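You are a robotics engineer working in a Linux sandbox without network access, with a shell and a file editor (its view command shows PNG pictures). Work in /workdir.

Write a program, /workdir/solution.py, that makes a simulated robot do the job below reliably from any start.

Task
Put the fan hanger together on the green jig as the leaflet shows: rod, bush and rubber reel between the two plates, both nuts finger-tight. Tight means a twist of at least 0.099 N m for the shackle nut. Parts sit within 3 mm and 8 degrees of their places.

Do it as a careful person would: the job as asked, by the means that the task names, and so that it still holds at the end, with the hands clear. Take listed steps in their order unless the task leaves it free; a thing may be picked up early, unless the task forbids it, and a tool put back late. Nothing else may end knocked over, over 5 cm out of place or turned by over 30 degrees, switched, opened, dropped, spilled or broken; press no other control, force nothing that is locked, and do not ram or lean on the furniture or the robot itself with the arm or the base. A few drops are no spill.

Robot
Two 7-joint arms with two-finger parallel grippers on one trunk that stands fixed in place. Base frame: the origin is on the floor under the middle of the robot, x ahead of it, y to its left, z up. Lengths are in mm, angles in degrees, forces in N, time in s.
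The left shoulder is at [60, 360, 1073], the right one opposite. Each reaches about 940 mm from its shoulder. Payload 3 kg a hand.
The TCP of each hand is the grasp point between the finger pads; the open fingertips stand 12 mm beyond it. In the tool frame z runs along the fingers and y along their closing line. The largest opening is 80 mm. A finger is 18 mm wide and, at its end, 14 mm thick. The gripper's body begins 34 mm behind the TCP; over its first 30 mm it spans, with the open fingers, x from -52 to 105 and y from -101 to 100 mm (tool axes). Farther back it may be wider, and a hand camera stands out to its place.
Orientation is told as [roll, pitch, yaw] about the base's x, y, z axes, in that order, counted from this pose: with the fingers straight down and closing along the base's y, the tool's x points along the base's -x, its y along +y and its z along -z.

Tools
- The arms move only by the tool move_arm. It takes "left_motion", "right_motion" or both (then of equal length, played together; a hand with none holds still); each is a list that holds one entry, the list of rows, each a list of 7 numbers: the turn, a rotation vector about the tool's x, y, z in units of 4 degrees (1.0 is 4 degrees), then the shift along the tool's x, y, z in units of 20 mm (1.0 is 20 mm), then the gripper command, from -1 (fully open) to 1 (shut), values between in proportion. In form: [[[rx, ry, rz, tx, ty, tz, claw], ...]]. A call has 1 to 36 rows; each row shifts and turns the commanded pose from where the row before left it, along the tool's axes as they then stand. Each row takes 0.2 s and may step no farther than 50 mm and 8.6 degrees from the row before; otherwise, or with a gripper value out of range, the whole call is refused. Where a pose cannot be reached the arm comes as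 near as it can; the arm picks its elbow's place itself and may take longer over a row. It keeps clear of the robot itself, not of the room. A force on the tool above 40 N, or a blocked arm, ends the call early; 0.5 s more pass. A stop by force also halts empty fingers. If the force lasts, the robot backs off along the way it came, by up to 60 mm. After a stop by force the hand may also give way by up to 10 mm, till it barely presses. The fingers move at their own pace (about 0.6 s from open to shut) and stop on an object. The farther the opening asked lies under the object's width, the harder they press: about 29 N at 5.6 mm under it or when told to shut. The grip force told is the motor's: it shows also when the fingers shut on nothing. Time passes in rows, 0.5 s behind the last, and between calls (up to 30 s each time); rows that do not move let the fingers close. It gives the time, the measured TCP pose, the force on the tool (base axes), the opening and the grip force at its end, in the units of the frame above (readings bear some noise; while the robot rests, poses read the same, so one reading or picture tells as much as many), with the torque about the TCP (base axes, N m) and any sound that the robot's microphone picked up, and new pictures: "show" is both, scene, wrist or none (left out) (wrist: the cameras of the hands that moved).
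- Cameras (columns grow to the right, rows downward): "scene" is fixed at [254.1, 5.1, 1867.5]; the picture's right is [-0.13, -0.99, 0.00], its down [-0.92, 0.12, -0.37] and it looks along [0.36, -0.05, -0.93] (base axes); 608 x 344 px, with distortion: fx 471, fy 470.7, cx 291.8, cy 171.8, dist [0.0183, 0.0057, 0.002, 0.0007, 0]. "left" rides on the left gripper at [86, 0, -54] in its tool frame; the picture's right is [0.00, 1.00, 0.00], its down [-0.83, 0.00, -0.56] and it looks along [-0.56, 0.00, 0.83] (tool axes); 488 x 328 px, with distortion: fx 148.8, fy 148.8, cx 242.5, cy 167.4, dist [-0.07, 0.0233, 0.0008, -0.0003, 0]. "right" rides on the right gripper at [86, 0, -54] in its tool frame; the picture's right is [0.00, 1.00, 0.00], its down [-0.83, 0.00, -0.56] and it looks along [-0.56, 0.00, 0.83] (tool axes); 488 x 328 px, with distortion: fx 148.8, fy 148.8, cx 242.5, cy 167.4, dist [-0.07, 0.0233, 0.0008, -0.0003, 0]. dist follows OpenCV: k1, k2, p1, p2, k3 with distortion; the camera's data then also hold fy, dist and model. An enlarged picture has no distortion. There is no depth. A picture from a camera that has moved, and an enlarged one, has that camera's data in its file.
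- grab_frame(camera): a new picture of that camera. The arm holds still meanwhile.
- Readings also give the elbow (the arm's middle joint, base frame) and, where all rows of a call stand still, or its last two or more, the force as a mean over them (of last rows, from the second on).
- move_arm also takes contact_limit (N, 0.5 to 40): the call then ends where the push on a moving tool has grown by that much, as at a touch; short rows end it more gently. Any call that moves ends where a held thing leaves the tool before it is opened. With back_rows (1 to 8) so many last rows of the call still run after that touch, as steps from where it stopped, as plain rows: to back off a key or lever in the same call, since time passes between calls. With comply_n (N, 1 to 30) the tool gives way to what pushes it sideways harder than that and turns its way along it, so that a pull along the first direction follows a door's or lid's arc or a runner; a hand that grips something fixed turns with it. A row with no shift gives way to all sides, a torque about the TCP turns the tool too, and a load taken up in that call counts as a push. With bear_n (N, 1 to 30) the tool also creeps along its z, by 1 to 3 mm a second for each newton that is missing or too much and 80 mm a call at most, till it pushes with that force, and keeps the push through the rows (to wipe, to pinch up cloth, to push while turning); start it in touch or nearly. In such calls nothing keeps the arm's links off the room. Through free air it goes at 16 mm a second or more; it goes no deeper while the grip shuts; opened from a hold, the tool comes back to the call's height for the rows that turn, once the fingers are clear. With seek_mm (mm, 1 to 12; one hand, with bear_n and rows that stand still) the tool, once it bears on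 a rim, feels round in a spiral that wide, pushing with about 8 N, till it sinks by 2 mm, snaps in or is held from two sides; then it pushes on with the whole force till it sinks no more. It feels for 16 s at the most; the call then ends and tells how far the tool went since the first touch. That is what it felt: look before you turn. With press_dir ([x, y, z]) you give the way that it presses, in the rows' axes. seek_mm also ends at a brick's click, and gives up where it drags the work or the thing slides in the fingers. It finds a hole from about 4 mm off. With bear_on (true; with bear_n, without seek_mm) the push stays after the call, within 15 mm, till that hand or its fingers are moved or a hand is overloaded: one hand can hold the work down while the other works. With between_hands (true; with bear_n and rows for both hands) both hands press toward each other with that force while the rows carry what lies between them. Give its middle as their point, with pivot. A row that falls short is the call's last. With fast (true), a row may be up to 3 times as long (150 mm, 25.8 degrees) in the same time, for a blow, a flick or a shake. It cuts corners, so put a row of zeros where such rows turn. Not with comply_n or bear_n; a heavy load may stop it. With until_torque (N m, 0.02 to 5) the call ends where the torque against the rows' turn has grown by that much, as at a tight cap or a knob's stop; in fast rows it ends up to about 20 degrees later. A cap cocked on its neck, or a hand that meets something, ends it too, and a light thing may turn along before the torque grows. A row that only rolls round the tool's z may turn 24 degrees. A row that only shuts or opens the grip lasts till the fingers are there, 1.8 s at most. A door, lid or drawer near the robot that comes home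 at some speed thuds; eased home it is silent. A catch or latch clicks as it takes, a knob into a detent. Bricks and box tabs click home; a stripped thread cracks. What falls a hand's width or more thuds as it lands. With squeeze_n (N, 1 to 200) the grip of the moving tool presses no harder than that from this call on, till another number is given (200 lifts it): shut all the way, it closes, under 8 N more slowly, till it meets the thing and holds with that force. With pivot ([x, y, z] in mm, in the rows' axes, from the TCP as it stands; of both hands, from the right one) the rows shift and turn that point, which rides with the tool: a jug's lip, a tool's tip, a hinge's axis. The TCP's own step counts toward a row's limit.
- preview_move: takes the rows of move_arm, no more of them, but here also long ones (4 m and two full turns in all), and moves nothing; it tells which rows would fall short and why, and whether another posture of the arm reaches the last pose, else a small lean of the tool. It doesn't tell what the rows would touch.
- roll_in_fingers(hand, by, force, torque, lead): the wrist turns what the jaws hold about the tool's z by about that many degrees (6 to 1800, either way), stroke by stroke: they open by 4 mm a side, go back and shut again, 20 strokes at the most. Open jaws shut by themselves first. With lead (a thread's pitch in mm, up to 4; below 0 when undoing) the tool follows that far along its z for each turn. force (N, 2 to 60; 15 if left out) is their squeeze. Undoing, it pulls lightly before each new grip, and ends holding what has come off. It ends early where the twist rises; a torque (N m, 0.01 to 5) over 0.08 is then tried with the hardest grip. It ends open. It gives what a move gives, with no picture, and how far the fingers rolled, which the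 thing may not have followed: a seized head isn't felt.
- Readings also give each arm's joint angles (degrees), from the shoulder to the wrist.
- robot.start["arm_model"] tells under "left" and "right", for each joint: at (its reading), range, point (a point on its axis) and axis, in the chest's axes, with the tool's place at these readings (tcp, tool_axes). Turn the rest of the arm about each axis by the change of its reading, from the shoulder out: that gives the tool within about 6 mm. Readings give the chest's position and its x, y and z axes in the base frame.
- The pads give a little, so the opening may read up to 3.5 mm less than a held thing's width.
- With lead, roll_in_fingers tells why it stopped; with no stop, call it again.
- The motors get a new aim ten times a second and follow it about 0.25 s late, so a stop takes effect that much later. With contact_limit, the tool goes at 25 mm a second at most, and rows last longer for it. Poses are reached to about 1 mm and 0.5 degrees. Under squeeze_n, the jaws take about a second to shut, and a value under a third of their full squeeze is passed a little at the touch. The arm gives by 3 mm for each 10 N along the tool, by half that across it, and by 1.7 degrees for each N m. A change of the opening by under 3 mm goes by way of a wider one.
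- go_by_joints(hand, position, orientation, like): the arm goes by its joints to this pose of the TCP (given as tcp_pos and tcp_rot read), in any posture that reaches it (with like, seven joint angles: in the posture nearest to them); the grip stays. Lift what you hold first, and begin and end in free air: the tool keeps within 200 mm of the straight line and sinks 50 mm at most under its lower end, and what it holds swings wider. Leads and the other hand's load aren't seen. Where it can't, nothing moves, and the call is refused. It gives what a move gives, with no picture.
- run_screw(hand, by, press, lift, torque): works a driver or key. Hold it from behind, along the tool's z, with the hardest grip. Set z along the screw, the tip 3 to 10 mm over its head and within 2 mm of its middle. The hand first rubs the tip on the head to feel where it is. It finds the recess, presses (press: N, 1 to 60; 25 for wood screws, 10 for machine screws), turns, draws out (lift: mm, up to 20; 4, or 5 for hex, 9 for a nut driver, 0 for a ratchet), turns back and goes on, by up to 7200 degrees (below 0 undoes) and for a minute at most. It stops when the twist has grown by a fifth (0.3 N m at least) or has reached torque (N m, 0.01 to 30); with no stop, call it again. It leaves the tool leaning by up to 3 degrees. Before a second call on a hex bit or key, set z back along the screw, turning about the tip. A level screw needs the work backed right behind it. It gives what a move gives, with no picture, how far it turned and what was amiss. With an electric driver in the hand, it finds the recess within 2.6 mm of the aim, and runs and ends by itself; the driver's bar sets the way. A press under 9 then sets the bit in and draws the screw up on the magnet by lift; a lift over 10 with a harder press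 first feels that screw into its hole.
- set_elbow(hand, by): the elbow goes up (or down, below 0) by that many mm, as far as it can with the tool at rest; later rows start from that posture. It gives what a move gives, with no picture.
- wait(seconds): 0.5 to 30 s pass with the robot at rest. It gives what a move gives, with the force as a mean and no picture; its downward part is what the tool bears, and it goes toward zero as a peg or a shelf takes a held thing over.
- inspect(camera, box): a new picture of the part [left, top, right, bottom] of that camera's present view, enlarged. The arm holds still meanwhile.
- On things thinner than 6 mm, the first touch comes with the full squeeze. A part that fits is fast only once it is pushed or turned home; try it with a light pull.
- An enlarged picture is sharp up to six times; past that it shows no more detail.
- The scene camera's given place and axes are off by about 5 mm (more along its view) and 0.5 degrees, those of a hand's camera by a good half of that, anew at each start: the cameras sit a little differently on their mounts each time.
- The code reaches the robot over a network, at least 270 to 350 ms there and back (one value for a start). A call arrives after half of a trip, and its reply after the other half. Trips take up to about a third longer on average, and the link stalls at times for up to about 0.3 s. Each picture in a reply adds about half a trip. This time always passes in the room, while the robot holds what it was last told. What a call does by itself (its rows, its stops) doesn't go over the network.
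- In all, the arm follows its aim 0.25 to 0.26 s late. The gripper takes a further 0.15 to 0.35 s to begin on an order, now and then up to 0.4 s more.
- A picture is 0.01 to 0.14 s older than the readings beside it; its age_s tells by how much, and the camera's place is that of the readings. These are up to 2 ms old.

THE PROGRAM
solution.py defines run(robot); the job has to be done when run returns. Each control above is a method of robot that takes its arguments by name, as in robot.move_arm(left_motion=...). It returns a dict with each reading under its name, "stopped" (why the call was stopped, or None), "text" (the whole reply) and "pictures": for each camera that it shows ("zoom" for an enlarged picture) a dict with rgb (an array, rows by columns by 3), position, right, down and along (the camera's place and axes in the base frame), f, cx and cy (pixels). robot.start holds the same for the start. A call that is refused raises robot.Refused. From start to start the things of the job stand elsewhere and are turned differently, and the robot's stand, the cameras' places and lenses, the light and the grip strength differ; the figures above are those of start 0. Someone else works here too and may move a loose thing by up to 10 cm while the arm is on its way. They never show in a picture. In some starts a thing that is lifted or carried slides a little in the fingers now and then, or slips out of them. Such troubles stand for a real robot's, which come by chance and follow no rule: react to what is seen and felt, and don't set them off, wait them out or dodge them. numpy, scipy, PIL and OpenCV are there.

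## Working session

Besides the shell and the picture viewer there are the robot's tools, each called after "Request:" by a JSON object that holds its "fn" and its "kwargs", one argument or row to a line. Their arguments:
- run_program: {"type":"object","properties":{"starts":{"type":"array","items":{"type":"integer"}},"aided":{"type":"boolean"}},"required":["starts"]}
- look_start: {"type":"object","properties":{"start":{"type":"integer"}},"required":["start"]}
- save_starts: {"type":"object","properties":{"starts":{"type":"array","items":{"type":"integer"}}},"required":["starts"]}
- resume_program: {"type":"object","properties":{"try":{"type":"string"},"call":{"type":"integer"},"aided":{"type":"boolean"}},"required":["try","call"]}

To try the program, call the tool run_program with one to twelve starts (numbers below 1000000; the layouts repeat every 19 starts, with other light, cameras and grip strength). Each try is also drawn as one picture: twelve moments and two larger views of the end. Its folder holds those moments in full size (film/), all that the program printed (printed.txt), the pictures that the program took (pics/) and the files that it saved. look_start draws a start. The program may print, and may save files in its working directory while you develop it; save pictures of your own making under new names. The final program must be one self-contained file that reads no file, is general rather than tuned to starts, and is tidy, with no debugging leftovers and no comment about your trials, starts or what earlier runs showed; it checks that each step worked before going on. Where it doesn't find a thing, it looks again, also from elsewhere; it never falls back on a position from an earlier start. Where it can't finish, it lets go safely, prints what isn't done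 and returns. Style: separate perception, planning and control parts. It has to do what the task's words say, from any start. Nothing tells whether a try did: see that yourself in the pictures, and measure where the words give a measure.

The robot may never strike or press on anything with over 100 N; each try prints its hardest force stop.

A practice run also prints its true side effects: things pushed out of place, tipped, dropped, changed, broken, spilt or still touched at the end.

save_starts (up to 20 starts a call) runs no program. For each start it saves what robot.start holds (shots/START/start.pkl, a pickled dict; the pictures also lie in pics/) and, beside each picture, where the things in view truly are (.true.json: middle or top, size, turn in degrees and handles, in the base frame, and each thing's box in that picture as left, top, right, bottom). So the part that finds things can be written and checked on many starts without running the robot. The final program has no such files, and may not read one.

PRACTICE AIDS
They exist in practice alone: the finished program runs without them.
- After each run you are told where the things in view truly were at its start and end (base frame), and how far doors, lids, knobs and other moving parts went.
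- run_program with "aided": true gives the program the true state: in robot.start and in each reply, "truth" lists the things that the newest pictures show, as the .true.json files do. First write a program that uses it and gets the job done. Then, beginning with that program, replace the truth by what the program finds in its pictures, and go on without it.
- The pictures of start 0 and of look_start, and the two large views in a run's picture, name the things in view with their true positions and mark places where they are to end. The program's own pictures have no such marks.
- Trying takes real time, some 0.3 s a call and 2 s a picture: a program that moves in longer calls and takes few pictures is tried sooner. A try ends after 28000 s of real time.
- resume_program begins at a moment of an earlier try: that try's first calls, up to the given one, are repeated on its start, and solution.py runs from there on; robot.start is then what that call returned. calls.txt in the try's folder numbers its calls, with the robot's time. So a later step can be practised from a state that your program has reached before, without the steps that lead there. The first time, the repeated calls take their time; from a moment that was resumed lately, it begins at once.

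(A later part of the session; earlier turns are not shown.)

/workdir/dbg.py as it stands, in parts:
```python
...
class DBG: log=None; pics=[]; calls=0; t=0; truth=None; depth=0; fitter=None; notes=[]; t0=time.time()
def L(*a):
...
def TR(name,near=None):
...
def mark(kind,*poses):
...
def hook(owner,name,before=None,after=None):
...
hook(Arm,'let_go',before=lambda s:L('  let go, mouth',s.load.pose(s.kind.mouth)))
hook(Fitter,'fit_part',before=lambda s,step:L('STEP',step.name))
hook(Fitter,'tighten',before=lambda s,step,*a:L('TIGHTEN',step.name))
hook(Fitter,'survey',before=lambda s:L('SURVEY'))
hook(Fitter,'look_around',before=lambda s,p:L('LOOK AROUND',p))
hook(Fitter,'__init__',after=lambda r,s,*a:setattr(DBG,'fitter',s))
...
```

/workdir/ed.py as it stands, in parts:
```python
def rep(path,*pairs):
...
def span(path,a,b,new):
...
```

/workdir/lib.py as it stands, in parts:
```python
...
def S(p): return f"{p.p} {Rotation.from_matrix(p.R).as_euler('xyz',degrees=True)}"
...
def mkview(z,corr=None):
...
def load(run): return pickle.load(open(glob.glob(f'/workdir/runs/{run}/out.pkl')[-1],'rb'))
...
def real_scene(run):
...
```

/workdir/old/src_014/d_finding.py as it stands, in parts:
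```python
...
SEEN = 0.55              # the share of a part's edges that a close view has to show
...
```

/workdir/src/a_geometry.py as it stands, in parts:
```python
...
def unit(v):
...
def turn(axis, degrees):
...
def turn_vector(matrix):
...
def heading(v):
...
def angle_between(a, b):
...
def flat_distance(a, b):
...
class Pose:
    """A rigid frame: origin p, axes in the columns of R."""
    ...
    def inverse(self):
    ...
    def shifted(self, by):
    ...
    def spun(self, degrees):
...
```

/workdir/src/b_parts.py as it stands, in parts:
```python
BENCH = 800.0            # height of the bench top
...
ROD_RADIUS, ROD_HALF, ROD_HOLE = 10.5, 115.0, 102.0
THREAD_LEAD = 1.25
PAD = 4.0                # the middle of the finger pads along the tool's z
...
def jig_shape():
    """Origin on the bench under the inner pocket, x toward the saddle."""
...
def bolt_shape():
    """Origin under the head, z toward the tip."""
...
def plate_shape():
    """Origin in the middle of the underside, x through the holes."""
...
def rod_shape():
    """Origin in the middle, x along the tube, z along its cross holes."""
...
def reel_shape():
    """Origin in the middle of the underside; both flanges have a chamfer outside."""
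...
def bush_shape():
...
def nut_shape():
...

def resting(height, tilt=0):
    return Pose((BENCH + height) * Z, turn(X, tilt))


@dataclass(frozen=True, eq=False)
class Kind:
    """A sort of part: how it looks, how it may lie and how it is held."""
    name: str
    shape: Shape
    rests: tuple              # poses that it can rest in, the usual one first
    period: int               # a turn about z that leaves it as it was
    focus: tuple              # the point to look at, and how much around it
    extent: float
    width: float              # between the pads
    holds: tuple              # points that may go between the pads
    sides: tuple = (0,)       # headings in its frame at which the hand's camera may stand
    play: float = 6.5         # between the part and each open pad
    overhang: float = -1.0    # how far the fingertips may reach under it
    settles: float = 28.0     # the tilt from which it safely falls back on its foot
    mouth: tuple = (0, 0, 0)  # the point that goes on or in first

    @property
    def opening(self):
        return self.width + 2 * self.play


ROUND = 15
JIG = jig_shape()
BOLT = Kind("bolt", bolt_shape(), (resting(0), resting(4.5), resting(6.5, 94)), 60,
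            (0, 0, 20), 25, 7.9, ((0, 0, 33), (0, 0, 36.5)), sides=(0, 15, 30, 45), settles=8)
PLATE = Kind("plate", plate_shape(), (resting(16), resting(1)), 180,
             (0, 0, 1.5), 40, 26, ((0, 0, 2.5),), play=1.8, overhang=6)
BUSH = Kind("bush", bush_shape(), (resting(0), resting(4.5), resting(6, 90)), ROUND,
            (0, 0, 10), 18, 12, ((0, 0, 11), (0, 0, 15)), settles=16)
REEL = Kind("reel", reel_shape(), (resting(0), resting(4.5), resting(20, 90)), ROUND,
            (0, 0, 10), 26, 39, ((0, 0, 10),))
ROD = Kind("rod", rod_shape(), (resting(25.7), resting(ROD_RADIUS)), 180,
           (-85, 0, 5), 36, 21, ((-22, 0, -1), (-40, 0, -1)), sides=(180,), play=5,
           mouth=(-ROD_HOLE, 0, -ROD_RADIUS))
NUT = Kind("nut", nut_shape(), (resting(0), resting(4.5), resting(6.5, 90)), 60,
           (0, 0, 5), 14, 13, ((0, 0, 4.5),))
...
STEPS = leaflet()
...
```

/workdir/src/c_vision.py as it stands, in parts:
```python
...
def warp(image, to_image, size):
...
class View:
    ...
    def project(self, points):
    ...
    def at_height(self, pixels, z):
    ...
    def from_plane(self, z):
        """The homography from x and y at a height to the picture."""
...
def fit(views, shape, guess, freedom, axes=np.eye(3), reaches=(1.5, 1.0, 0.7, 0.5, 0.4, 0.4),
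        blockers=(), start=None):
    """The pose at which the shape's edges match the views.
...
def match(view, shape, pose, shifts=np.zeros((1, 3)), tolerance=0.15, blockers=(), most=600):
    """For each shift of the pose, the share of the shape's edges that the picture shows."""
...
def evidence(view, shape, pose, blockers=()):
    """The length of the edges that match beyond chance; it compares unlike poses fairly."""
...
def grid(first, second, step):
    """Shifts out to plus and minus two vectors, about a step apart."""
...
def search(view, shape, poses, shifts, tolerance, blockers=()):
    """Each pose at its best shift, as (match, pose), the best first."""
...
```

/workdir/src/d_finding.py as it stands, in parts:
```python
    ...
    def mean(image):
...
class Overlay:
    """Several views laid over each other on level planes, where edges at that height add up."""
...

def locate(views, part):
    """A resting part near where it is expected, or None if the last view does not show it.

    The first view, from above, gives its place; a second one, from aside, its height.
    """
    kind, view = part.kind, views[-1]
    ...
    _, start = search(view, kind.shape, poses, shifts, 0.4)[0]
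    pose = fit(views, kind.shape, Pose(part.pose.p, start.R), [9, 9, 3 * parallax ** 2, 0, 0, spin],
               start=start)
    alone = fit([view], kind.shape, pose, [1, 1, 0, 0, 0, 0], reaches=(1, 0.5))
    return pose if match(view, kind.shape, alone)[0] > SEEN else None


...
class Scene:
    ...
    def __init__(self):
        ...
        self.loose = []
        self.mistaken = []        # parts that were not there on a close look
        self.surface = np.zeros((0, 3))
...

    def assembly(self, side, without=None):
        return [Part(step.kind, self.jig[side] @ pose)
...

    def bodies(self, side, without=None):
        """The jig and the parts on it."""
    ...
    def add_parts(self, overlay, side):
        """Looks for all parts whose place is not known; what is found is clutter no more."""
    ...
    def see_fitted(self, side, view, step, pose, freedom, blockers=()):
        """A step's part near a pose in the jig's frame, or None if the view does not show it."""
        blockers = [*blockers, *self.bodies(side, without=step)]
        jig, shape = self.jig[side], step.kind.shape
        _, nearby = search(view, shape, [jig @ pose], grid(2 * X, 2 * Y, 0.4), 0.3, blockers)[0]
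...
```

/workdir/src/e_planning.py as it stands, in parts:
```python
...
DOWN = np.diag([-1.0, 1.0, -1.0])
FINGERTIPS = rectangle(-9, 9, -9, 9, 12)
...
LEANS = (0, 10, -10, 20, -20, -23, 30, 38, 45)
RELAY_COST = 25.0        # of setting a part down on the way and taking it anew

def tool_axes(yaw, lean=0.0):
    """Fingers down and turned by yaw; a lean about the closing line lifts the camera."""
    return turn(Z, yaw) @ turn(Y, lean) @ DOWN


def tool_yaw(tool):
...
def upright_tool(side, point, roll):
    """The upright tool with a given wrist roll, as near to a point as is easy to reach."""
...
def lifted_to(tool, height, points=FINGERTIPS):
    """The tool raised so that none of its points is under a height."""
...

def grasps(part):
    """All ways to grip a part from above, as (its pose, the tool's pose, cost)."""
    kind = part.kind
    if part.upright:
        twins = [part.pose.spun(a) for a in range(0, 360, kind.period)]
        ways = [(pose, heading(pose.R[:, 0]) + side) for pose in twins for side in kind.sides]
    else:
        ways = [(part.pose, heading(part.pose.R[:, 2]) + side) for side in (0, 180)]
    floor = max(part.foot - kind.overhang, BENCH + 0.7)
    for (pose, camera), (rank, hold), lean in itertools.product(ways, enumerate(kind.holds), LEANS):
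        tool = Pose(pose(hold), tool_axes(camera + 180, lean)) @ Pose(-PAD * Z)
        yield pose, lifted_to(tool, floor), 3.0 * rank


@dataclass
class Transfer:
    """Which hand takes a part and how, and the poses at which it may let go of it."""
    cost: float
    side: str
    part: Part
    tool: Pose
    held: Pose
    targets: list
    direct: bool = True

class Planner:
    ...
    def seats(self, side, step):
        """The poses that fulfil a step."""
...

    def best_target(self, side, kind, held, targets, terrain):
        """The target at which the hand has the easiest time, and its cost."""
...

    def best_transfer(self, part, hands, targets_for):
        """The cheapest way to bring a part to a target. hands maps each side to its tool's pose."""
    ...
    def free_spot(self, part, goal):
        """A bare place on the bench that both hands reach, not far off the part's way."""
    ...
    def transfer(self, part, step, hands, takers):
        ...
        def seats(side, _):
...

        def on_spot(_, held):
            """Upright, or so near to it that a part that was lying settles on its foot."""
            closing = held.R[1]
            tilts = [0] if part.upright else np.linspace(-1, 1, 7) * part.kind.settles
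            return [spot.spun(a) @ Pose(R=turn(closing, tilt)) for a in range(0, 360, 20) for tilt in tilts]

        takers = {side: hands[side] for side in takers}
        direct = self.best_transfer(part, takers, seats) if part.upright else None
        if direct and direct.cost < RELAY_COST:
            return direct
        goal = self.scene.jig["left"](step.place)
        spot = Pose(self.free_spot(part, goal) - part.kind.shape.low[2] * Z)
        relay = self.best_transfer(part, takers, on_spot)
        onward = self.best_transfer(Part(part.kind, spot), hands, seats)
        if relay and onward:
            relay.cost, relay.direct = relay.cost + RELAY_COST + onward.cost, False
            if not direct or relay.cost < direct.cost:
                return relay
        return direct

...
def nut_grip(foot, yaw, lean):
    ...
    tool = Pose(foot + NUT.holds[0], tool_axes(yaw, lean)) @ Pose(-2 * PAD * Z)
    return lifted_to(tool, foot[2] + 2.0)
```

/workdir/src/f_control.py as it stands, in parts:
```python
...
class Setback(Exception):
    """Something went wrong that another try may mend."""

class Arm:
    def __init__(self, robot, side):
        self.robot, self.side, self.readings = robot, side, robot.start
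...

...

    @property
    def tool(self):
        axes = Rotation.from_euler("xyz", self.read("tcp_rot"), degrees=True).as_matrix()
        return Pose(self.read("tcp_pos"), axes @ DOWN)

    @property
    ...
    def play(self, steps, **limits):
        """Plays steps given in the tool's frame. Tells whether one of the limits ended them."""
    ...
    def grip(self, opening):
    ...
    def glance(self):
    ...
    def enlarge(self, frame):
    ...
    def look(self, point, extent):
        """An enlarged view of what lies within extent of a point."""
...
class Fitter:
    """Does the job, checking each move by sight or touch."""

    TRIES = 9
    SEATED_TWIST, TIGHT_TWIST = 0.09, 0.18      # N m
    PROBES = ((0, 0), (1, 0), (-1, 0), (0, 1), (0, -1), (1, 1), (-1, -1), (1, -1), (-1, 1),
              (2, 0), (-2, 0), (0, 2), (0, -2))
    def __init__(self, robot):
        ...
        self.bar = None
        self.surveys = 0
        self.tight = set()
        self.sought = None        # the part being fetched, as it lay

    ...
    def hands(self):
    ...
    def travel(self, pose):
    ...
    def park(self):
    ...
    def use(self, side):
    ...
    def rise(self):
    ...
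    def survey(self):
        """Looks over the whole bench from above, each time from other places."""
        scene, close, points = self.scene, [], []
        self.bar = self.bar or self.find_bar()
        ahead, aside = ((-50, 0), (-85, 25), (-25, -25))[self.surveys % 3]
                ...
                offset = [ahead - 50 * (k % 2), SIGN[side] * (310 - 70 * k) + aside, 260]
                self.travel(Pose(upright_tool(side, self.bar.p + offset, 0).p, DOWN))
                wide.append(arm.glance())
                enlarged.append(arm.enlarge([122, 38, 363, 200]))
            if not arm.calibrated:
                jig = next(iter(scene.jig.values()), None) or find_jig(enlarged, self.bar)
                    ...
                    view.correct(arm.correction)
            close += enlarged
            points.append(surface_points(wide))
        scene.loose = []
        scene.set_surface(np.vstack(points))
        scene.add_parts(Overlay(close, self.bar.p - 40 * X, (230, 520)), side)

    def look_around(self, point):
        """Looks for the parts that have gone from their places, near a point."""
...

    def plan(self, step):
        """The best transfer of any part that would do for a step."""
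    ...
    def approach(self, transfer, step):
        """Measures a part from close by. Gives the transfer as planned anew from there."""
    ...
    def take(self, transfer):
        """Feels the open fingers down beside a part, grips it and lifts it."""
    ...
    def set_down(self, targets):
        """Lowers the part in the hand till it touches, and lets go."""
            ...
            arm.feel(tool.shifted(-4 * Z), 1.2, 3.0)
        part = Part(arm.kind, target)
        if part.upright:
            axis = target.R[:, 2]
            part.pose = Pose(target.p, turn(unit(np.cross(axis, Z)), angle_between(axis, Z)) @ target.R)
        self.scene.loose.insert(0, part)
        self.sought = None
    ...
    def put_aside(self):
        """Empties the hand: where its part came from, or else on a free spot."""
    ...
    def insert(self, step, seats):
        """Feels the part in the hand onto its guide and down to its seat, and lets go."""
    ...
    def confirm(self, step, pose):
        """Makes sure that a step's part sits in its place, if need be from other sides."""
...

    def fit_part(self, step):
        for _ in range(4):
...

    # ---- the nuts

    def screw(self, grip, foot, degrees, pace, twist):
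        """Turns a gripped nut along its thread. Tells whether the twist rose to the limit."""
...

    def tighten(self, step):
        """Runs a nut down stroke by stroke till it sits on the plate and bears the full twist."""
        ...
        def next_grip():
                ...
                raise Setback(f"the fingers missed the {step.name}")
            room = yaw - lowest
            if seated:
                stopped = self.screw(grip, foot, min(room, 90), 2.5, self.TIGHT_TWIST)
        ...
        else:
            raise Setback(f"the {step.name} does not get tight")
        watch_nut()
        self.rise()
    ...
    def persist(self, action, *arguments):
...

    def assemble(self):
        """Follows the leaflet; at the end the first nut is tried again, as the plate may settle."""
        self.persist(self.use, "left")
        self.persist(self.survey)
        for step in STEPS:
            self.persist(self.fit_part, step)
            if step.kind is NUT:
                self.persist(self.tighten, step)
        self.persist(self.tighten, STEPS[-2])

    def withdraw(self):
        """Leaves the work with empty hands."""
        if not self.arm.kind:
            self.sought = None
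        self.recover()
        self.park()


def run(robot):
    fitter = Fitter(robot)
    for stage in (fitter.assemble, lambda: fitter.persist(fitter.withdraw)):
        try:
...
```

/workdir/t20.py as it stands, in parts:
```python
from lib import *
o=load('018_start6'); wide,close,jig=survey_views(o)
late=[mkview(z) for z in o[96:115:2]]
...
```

View /workdir/v/a.png

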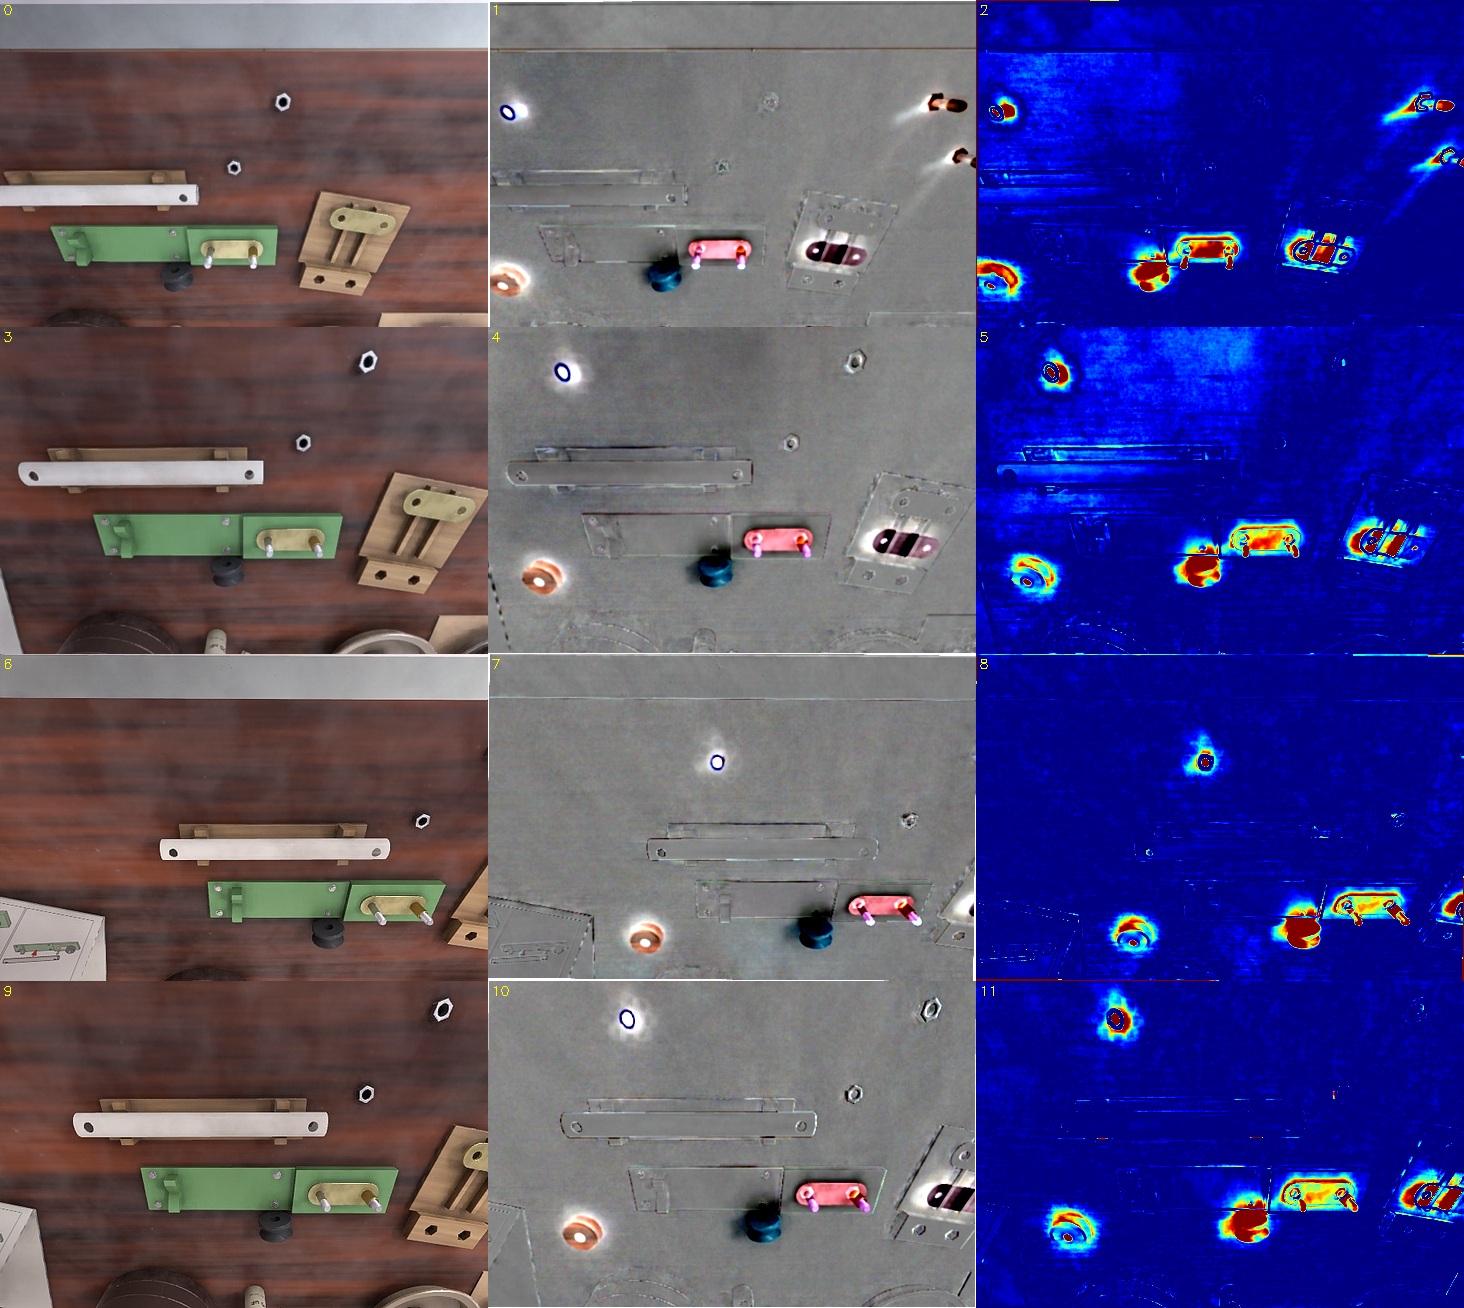

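```bash
cd /workdir && python3 - <<'E'
from ed import *
# ---- parts
span('src/b_parts.py','def resting(','@dataclass(frozen=True, eq=False)\nclass Step','''def resting(height, tilt=0):
    return Pose((BENCH + height) * Z, turn(X, tilt))


@dataclass(frozen=True, eq=False)
class Kind:
    """A sort of part: how it looks, how it may lie and how it is held."""
    name: str
    shape: Shape
    rests: tuple              # poses that it is laid out in, the usual one first
    tilts: tuple              # how it may lie after a fall, the likeliest first
    period: int               # a turn about z that leaves it as it was
    focus: tuple              # the point to look at, and how much around it
    extent: float
    width: float              # between the pads
    holds: tuple              # points that may go between the pads
    sides: tuple = (0,)       # headings in its frame at which the hand's camera may stand
    play: float = 6.5         # between the part and each open pad
    overhang: float = -1.0    # how far the fingertips may reach under it
    settles: float = 30.0     # the tilt from which it safely falls back on its foot
    mouth: tuple = (0, 0, 0)  # the point that goes on or in first

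    @property
    def opening(self):
        return self.width + 2 * self.play

    @property
    def middle(self):
        return (self.shape.low + self.shape.high) / 2

    @property
    def radius(self):
        return np.linalg.norm(self.shape.corners - self.middle, axis=1).max()

    @property
    def long(self):
        return self.period == 180


ROUND = 15
JIG = jig_shape()
BOLT = Kind("bolt", bolt_shape(), (resting(0), resting(4.5), resting(6.5, 94)),
            (0, 94, 80, 108, 65, 45, 25), 60, (0, 0, 20), 25, 7.9, ((0, 0, 33), (0, 0, 36.5)),
            sides=(0, 15, 30, 45), settles=8)
PLATE = Kind("plate", plate_shape(), (resting(16), resting(1)),
             (0, 10, 22, 36), 180, (0, 0, 1.5), 40, 26, ((0, 0, 2.5),), play=1.8, overhang=6)
BUSH = Kind("bush", bush_shape(), (resting(0), resting(4.5), resting(6, 90)),
            (0, 90, 68, 45, 22), ROUND, (0, 0, 10), 18, 12, ((0, 0, 11), (0, 0, 15)), settles=16)
REEL = Kind("reel", reel_shape(), (resting(0), resting(4.5)),
            (0, 90, 15, 75, 30, 60, 45), ROUND, (0, 0, 10), 26, 39, ((0, 0, 10),))
ROD = Kind("rod", rod_shape(), (resting(25.7), resting(ROD_RADIUS)),
           (0, 8), 180, (-85, 0, 5), 36, 21, ((-22, 0, -1), (-40, 0, -1)),
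           sides=(180,), play=5, settles=0, mouth=(-ROD_HOLE, 0, -ROD_RADIUS))
NUT = Kind("nut", nut_shape(), (resting(0), resting(4.5)),
           (0, 90, 25, 55), 60, (0, 0, 5), 14, 13, ((0, 0, 4.5),))
KINDS = (ROD, PLATE, REEL, NUT, BUSH, BOLT)     # the easiest to tell first


@dataclass(eq=False)
class Part:
    kind: Kind
    pose: Pose
    askew: bool = False       # it may lean on something, as after a fall

    @property
    def body(self):
        return self.kind.shape, self.pose

    @property
    def middle(self):
        return self.pose(self.kind.middle)

    @property
    def tilt(self):
        return angle_between(self.pose.R[:, 2], Z)

    @property
    def upright(self):
        return self.tilt < 40

    @property
    def foot(self):
        return self.pose(self.kind.shape.corners)[:, 2].min()

    def covers(self, point, margin):
        shape, local = self.kind.shape, self.pose.inverse()(point)
        return bool(((local > shape.low - margin) & (local < shape.high + margin)).all())

    def ends_up(self):
        """The part with either end as its top, where both are alike and that end is not the lower."""
        if self.kind is BOLT:
            return [self]
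        over = Part(self.kind, self.pose @ Pose(2 * self.kind.middle, turn(X, 180)), self.askew)
        return sorted((part for part in (self, over) if part.tilt < 110), key=lambda part: part.tilt)


''')
# ---- finding
rep('src/d_finding.py','''def locate(views, part):''','''def best_roll(views, pose):
    """The rod, turned about its length till its cross holes are where the views show them."""
    return max((pose @ Pose(R=turn(X, roll)) for roll in range(-90, 90, 5)),
               key=lambda rolled: sum(evidence(view, ROD.shape, rolled) for view in views))


def changed_spots(before, after, known):
    """Where two views from one place differ, but for the known parts; the most striking first."""
    to_before = before.from_plane(BENCH) @ np.linalg.inv(after.from_plane(BENCH))
    then = warp(before.tone, to_before, after.size)
    now = after.tone - np.median(after.tone - then, axis=(0, 1))
    change = np.linalg.norm(now - np.clip(now, cv2.erode(then, None), cv2.dilate(then, None)), axis=2)
    explained = (then[..., 0] < 3).astype(np.uint8)
    for shape, pose in (part.body for part in known):
        cv2.fillConvexPoly(explained, cv2.convexHull(np.int32(after.project(pose(shape.corners)))), 1)
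    explained = cv2.dilate(explained, np.ones((9, 9)), borderValue=1)
    change = np.maximum(change - 0.22, 0) * (explained == 0)
    labels, count = ndimage.label(cv2.dilate(change, np.ones((7, 7))) > 0)
    strengths = ndimage.sum(change, labels, range(count + 1))
    return [after.at_height(ndimage.center_of_mass(labels == label)[::-1], BENCH + 10)
            for label in np.argsort(-strengths)[:3] if strengths[label] > 8]


def recognize(views, kind, spot, others, blockers=()):
    """A part near a spot, however it lies, that two views show and that is none of the others."""
    shape, pace, best = kind.shape, 1.2 + kind.radius / 60, (0, 0, None)
    around = grid(*np.eye(2, 3) * (18 + 0.6 * kind.radius), pace)
    reaches = np.geomspace(max(kind.radius / 12, 2.5), 0.6, 8)
    for tilt in kind.tilts:
        tilted, yaws = turn(Y if kind.long else X, tilt), (360 if tilt else kind.period)
        poses = [Pose(views[0].at_height(views[0].project(spot), BENCH + z), turn(Z, yaw) @ tilted)
                 @ Pose(-kind.middle)
                 for z in (4, 22, 42) for yaw in np.arange(0, yaws, 150 * pace / kind.radius)]
        for _, pose in search(views[0], shape, poses, around, 0.5 * pace)[:6]:
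            sight = unit(views[0].camera.p - pose(kind.middle))
            _, pose = search(views[1], shape, [pose], grid(30 * sight, 0 * X, 1.0), 0.5 * pace)[0]
            pose = fit(views, shape, pose, [9, 9, 9, 9, 9, 9], reaches=reaches)
            part = Part(kind, best_roll(views, pose) if kind is ROD else pose, askew=True)
            if not BENCH - 6 < part.foot < BENCH + 58 or any(
                    other.kind is kind and np.linalg.norm(other.middle - part.middle) < 6 for other in others):
                continue
            best = max(best, (sum(evidence(view, *part.body, blockers) for view in views),
                              np.mean([match(view, *part.body, blockers=blockers) for view in views]), part),
                       key=lambda entry: entry[0])
    return best[2].ends_up()[0] if best[1] > SEEN else None


def locate(views, part):''',
'''    pose = fit(views, kind.shape, Pose(part.pose.p, start.R), [9, 9, 3 * parallax ** 2, 0, 0, spin],
               start=start)
''','''    tilt = 8 * parallax * part.askew
    freedom = [9, 9, 3 * parallax ** 2, tilt, tilt, spin]
    pose = fit(views, kind.shape, Pose(part.pose.p, start.R), freedom, start=start)
    if kind is ROD and part.askew:
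        pose = fit(views, kind.shape, best_roll(views, pose), freedom)
''',
'''        self.mistaken = [] ''','''        self.laid_out = []        # the parts as they were first seen
        self.mistaken = [] ''',
'''        blockers = [*blockers, *self.bodies(side, without=step)]
''','''        blockers = [*blockers, *self.bodies(side, without=step),
                    *(part.body for part in self.loose if part.askew)]
''')
# ---- planning
span('src/e_planning.py','def grasps(part):','@dataclass\nclass Transfer','''def grasps(part):
    """All ways to grip a part from above, as (its pose, the tool's pose, cost)."""
    kind = part.kind
    if part.upright or kind.long:
        twins = [end.pose.spun(a) for end in part.ends_up() for a in range(0, 360, kind.period)]
        ways = [(pose, heading(pose.R[:, 0]) + side) for pose in twins for side in kind.sides]
    else:
        ways = [(end.pose, heading(end.pose.R[:, 2]) + side) for end in part.ends_up() for side in (0, 180)]
    banks = range(-24, 25, 6) if part.askew and kind.long else [0]
    floor = max(part.foot - kind.overhang, BENCH + 0.7)
    for (pose, camera), (rank, hold), lean, bank in itertools.product(
            ways, enumerate(kind.holds), LEANS, banks):
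        tool = Pose(pose(hold), tool_axes(camera + 180, lean, bank)) @ Pose(-PAD * Z)
        skew = 0 if kind is ROD else abs(angle_between(tool.R[:, 1], pose.R[:, 2]) - 90)
        tips = np.vstack([FINGERTIPS + s * (kind.opening / 2 + 5) * Y for s in (1, -1)])
        lowest = lifted_to(tool, floor, tips)
        for lift in (0, 3, 6) if part.askew else [0]:
            tool = lowest.shifted(lift * Z)
            shallow = max(tool.inverse()(pose(hold))[2] - 10.3, 0)
            yield pose, tool, 3 * rank + 2 * skew + lift + 20 * shallow


''')
rep('src/e_planning.py','''def tool_axes(yaw, lean=0.0):
    """Fingers down and turned by yaw; a lean about the closing line lifts the camera."""
    return turn(Z, yaw) @ turn(Y, lean) @ DOWN
''','''def tool_axes(yaw, lean=0.0, bank=0.0):
    """Fingers down and turned by yaw; a lean lifts the camera, a bank one end of the closing line."""
    return turn(Z, yaw) @ turn(X, bank) @ turn(Y, lean) @ DOWN
''','''    def best_target(self''','''    def seat_of(self, side, part, step):
        """The seat that a part is in already, or None."""
        mouth, slack = part.kind.mouth, min(200 / part.kind.radius, 9)
        for seat, pose in itertools.product(self.seats(side, step), (part.pose, part.pose.spun(180))):
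            if (np.linalg.norm(pose(mouth) - seat(mouth)) < 2
                    and np.linalg.norm(turn_vector(pose.R.T @ seat.R)) < slack):
                return seat
        return None

    def best_target(self''')
span('src/e_planning.py','        def on_spot(_, held):','        relay = self.best_transfer(part, takers, on_spot)','''        def on_spot(_, held):
            """So near to upright that it settles on its foot; or else lying, to be turned further."""
            if kind is ROD:
                return [spot.spun(a) @ Pose(R=turn(X, roll)) for a in (0, 180) for roll in range(-88, 89, 4)]
            tilts = [0] if part.upright else np.linspace(-1, 1, 7) * kind.settles
            poses = [Pose(R=turn(held.R[1], tilt)) for tilt in tilts]
            if not part.upright and flat_distance(part.middle, spot.p) > 45:
                poses += [Pose(kind.shape.high[0] * Z, turn(held.R[1], tilt)) for tilt in (90, -90)]
            return [spot.spun(a) @ pose for a in range(0, 360, 20) for pose in poses]

        kind, takers = part.kind, {side: hands[side] for side in takers}
        direct = self.best_transfer(part, takers, seats) if part.upright else None
        if direct and direct.cost < RELAY_COST:
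            return direct
        if kind is ROD:
            spot = next(first.pose for first in [*self.scene.laid_out, part] if first.kind is ROD)
        else:
            spot = Pose(self.free_spot(part, self.scene.jig["left"](step.place)))
''')
# ---- control
span('src/f_control.py','    def look_around(self','    def plan(self','''    def look_for(self, kind, places):
        """Looks for a stray part where the bench has changed since the first survey, and at places."""
        scene, examined = self.scene, []

        def distance(station):
            return flat_distance(station.view.camera.p + 100 * X, places[0]) + 60 * (station.side != side)

        side = self.arm.side
        stations = sorted(self.stations, key=distance)
        for station in sorted(stations, key=lambda station: station.side != stations[0].side):
            arm = self.use(station.side)
            arm.asked_opening = 80.0
            self.travel(station.tool)
            others = scene.loose + scene.assembly(arm.side)
            spots = []
            for spot in changed_spots(station.view, arm.enlarge(self.FRAME), scene.laid_out + others) + places:
                if all(flat_distance(spot, other) > 14 for other in examined + spots):
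                    spots.append(spot)
            if not spots:
                continue
            examined += spots
            extent = 1.4 * kind.radius + 25
            views = [arm.look(spot, extent) for spot in spots]
            self.travel(next(other.tool for other in stations if other.side == arm.side
                             and flat_distance(other.tool.p, station.tool.p) > 100))
            for spot, view in zip(spots, views):
                part = recognize([view, arm.look(spot, extent)], kind, spot, others, scene.bodies(arm.side))
                if part:
                    scene.loose.insert(0, part)
                    return

''')
rep('src/f_control.py','''class Arm:
''','''@dataclass
class Station:
    """A place from which the bench was surveyed, and what it showed."""
    side: str
    tool: Pose
    view: View


class Arm:
''','''    TRIES = 9
''','''    TRIES = 9
    FRAME = [122, 38, 363, 200]                 # the bench in a hand's picture from on high
''','''        self.surveys = 0
''','''        self.surveys = 0
        self.stations = []        # those of the first survey
''',
'''        scene, close, points = self.scene, [], []
''','''        scene, stations, points = self.scene, [], []
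''',
'''                self.travel(Pose(upright_tool(side, self.bar.p + offset, 0).p, DOWN))
                wide.append(arm.glance())
                enlarged.append(arm.enlarge([122, 38, 363, 200]))
''','''                tool = Pose(upright_tool(side, self.bar.p + offset, 0).p, DOWN)
                self.travel(tool)
                wide.append(arm.glance())
                enlarged.append(arm.enlarge(self.FRAME))
                stations.append(Station(side, tool, enlarged[-1]))
''','''            close += enlarged
''','',
'''        scene.add_parts(Overlay(close, self.bar.p - 40 * X, (230, 520)), side)
''','''        views = [station.view for station in stations]
        scene.add_parts(Overlay(views, self.bar.p - 40 * X, (230, 520)), side)
        self.stations = self.stations or stations
        scene.laid_out = scene.laid_out or [Part(part.kind, part.pose) for part in scene.loose]
''',
'''        part = Part(arm.kind, target)
        if part.upright:
            axis = target.R[:, 2]
            part.pose = Pose(target.p, turn(unit(np.cross(axis, Z)), angle_between(axis, Z)) @ target.R)
''','''        part = Part(arm.kind, target, askew=True)
        if part.tilt < arm.kind.settles + 1 and target.p[2] < BENCH + 0.5:
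            part = Part(arm.kind, Pose(target.p, turn(unit(np.cross(target.R[:, 2], Z)), part.tilt) @ target.R))
''')
span('src/f_control.py','    def fit_part(self, step):','    # ---- the nuts','''    def fit_part(self):
        """Fits the part of the first step that is not done, if need be by way of a free spot."""
        step = self.scene.next_step
        for _ in range(6):
            transfer = self.plan(step)
            self.sought = transfer.part
            transfer = self.approach(transfer, step)
            seat = self.planner.seat_of(self.arm.side, transfer.part, step)
            if seat:
                self.scene.loose.remove(transfer.part)
                self.rise()
            else:
                self.take(transfer)
                if not transfer.direct:
                    self.set_down(transfer.targets)
                    continue
                seat = self.insert(step, transfer.targets)
            self.confirm(step, self.scene.jig[self.arm.side].inverse() @ seat)
            self.sought = None
            return
        raise Setback(f"there is no way to bring the {step.kind.name} to its place")

    def recover(self):
        """After a setback: empties the hand, and looks for what has gone astray or been knocked."""
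        arm, scene = self.arm, self.scene
        if arm.kind:
            self.put_aside()
        elif arm.asked_opening == 0:
            arm.grip(NUT.opening)
        self.rise()
        if self.sought:
            lost, self.sought = self.sought, None
            scene.loose = [part for part in scene.loose if part is not lost]
            self.look_for(lost.kind, [np.array([*arm.tool.p[:2], BENCH + 25]), lost.middle,
                                      scene.jig[arm.side](scene.next_step.place)])
            if all(step.kind is BOLT for step in scene.fitted):
                self.review(list(scene.fitted))

    def review(self, steps):
        """Makes sure that the parts of some finished steps are still in their places."""
        for step in steps:
            pose = self.scene.fitted.pop(step)
            self.sought = Part(step.kind, self.scene.jig[self.arm.side] @ pose)
            self.confirm(step, pose)
            self.sought = None

''')
span('src/f_control.py','    def screw(self','    def tighten(self','''    def screw(self, grip, foot, degrees, sink, pace, twist):
        """Turns the tool clockwise about a nut, sinking. Tells whether the twist rose to the limit."""
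        count = int(abs(degrees) / pace) + 1
        along = Pose(foot - sink / count * Z, turn(Z, -degrees / count)) @ Pose(-foot)
        return any(self.arm.play([grip.inverse() @ along @ grip] * min(count - done, 36), until_torque=twist)
                   for done in range(0, count, 36))

''')
span('src/f_control.py','''            room = yaw - lowest
''','''        else:
            raise Setback(f"the {step.name} does not get tight")''','''            room = min(yaw - lowest, 90) if seated else yaw - lowest
            limits = (2.5, self.TIGHT_TWIST) if seated else (pace, self.SEATED_TWIST)
            stopped = self.screw(grip, foot, room, room / 360 * THREAD_LEAD, *limits)
            turned = (yaw - tool_yaw(arm.tool) + 20) % 360 - 20
            arm.grip(NUT.opening)
            sunk = turned / 360 * THREAD_LEAD
            scene.fitted[step] = scene.fitted[step].spun(-turned).shifted(-sunk * Z)
            if seated and stopped:
                break
            seated = stopped
            arm.play([Pose(6 * Z @ arm.tool.R)])
            if self.screw(grip, foot, yaw - turned - next_grip()[2], 0, pace, self.SEATED_TWIST):
                raise Setback(f"the open fingers met something by the {step.name}")
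''')
span('src/f_control.py','    def assemble(self):','def run(robot)','''    def assemble(self):
        """Follows the leaflet; at the end the first nut is tried again, as the plate may settle."""
        self.persist(self.use, "left")
        self.persist(self.survey)
        for step in STEPS:
            while step not in self.scene.fitted:
                self.persist(self.fit_part)
            if step.kind is NUT:
                self.persist(self.tighten, step)
        self.persist(self.tighten, STEPS[-2])
        self.review(STEPS[-4:])

    def withdraw(self):
        """Leaves the work with empty hands."""
        if not self.arm.kind:
            self.sought = None
        self.recover()
        self.park()


''')
rep('src/d_finding.py','''    def assembly(self, side''','''    @property
    def next_step(self):
        return next(step for step in STEPS if step not in self.fitted)

    def assembly(self, side''')
rep('src/e_planning.py','return lifted_to(tool, foot[2] + 2.0)','return lifted_to(tool, foot[2] + 2.5)')
rep('dbg.py',"hook(Fitter,'fit_part',before=lambda s,step:L('STEP',step.name))","hook(Fitter,'fit_part',before=lambda s:L('STEP',s.scene.next_step.name))",
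"hook(Fitter,'look_around',before=lambda s,p:L('LOOK AROUND',p))",'''hook(Fitter,'look_for',before=lambda s,k,p:L('LOOK FOR',k.name,*[x.round() for x in p]))
hook(G,'changed_spots',after=lambda r,*a:L('  changes',*[x[:2].round() for x in r]))
def _rec(r,views,kind,spot,*a):
    mark(kind,r and r.pose); DBG.pics[-1]['rec']=(views[0].idx,kind.name,spot)
    L(f'  recognize {DBG.dt:.0f}s',kind.name,spot.round(),*((S(r.pose),f'tilt {r.tilt:.0f}',[match(v,*r.body,blockers=a[1])[0].round(2).item() for v in views],TR(kind.name,r.middle)) if r else ('NONE',TR(kind.name))))
hook(G,'recognize',after=_rec)
hook(Arm,'view',after=lambda r,*a:setattr(r,'idx',len(DBG.pics)-1))''')
E
cat > drop.py <<'E'

# ---------------- practice only: lets parts fall on the way
Fitter.TRIES=6
class DROP: done=set(); rng=None; armed=False
_hover=Fitter.hover; _follow=Arm.follow
def hover(s,t):
    st=s.scene.next_step
    DROP.rng=DROP.rng or np.random.default_rng(int(abs(s.robot.start['pictures']['scene']['position'][0])*100)+SEED)
    DROP.armed=st.name not in DROP.done and DROP.rng.random()<CHANCE.get(st.kind.name,0); DROP.done.add(st.name)
    return _hover(s,t)
def follow(s,poses,**k):
    if not DROP.armed: return _follow(s,poses,**k)
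    DROP.armed=False; n=min(int(DROP.rng.uniform(0,1.25)*len(poses)),len(poses)); L('DROP',s.kind.name,n,len(poses))
    poses=poses+[poses[-1]]*4
    if n>26: _follow(s,poses[:n-8]); poses=poses[n-8:]; n=8
    ch=[s.tool,*poses[:n+4]]
    rows=[[*turn_vector(d.R)/4,*d.p/20,1. if i<n else 1-(s.kind.width+5)/40] for i,d in enumerate(a.inverse()@b for a,b in itertools.pairwise(ch))]
    s.readings=s.robot.move_arm(**{s.side+'_motion':[np.array(rows).tolist()]})
    s.play([Pose()]); raise RuntimeError('no drop')
Fitter.hover=hover; Arm.follow=follow
E
cat > cfg.py <<'E'
SEED=0; CHANCE=dict(bolt=.4,plate=.45,bush=.6,reel=.6,rod=.8,nut=.7)
E
sh mk.sh "dbg.py drop.py cfg.py"; python3 t15.py 7 0 14; cat > t21.py <<'E'
from lib import *
o=load('018_start6'); sc,ov=real_scene('018_start6'); close=ov.views
late=[mkview(z) for z in o[96:115:2]]
for n,p in o[-1]['fitted'].items(): sc.fitted[next(s for s in STEPS if s.name==n)]=Pose(*p)
B=[]
for a in close:
    b=min([v for v in late if v.z['hand']==a.z['hand']],key=lambda v:np.linalg.norm(v.camera.p-a.camera.p)); B.append(b)
    sp=changed_spots(a,b,sc.loose+sc.assembly('left')); print(sp)
t=time.time(); r=recognize([B[4],B[2]],REEL,sp[0],[],sc.bodies('left')); print(time.time()-t,r and (r.middle,S(r.pose)))
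E
python3 t21.py
```

```text
7 8s bolt:R-23(75)>[-78  -6]63/8 bolt:R(2) bolt:L(4) plate:L(21) bush:R(17) reel:R-23(73) rod:L(8) plate:L(10) nut:L(9) [l 0 300] nut:L(9) [l 0 300]
0 5s bolt:L(5) bolt:L(3) plate:L(21) bush:L(15) reel:L45(101) rod:L(3) plate:L(10) nut:L(9) [l 0 300] nut:L(9) [l 0 300]
14 7s bolt:L(6) bolt:L(2) plate:L(22) bush:L-20(28) reel:R(38)>[-146 -146]0/0 reel:L(8) rod:L(18) plate:L(11) nut:L(9) [l 0 300] nut:L(9) [l 0 300]
[array([732.57, -34.58, 810.  ]), array([674.81, 173.67, 810.  ]), array([539.96, 223.26, 810.  ])]
[array([727.97, -52.61, 810.  ]), array([675.72, 173.34, 810.  ])]
[array([725.51, -51.04, 810.  ]), array([540.04, 216.32, 810.  ]), array([674.05, 174.68, 810.  ])]
[array([726.23, -50.54, 810.  ]), array([538.3, 213.3, 810. ])]
[array([725.75, -51.25, 810.  ]), array([693.14, 133.75, 810.  ])]
[array([736.01, -82.53, 810.  ]), array([ 543.71, -187.85,  810.  ])]
[array([726.02, -47.11, 810.  ])]
[array([725.37, -48.96, 810.  ]), array([ 543.66, -182.22,  810.  ])]
[array([723.99, -48.48, 810.  ]), array([698.24, 128.72, 810.  ])]
[array([724.83, -51.48, 810.  ]), array([694.34, 132.95, 810.  ])]
17.90840744972229 (array([731.04, -48.61, 817.99]), '[741.42 -47.06 817.95] [-89.82  -3.18  98.49]')
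```

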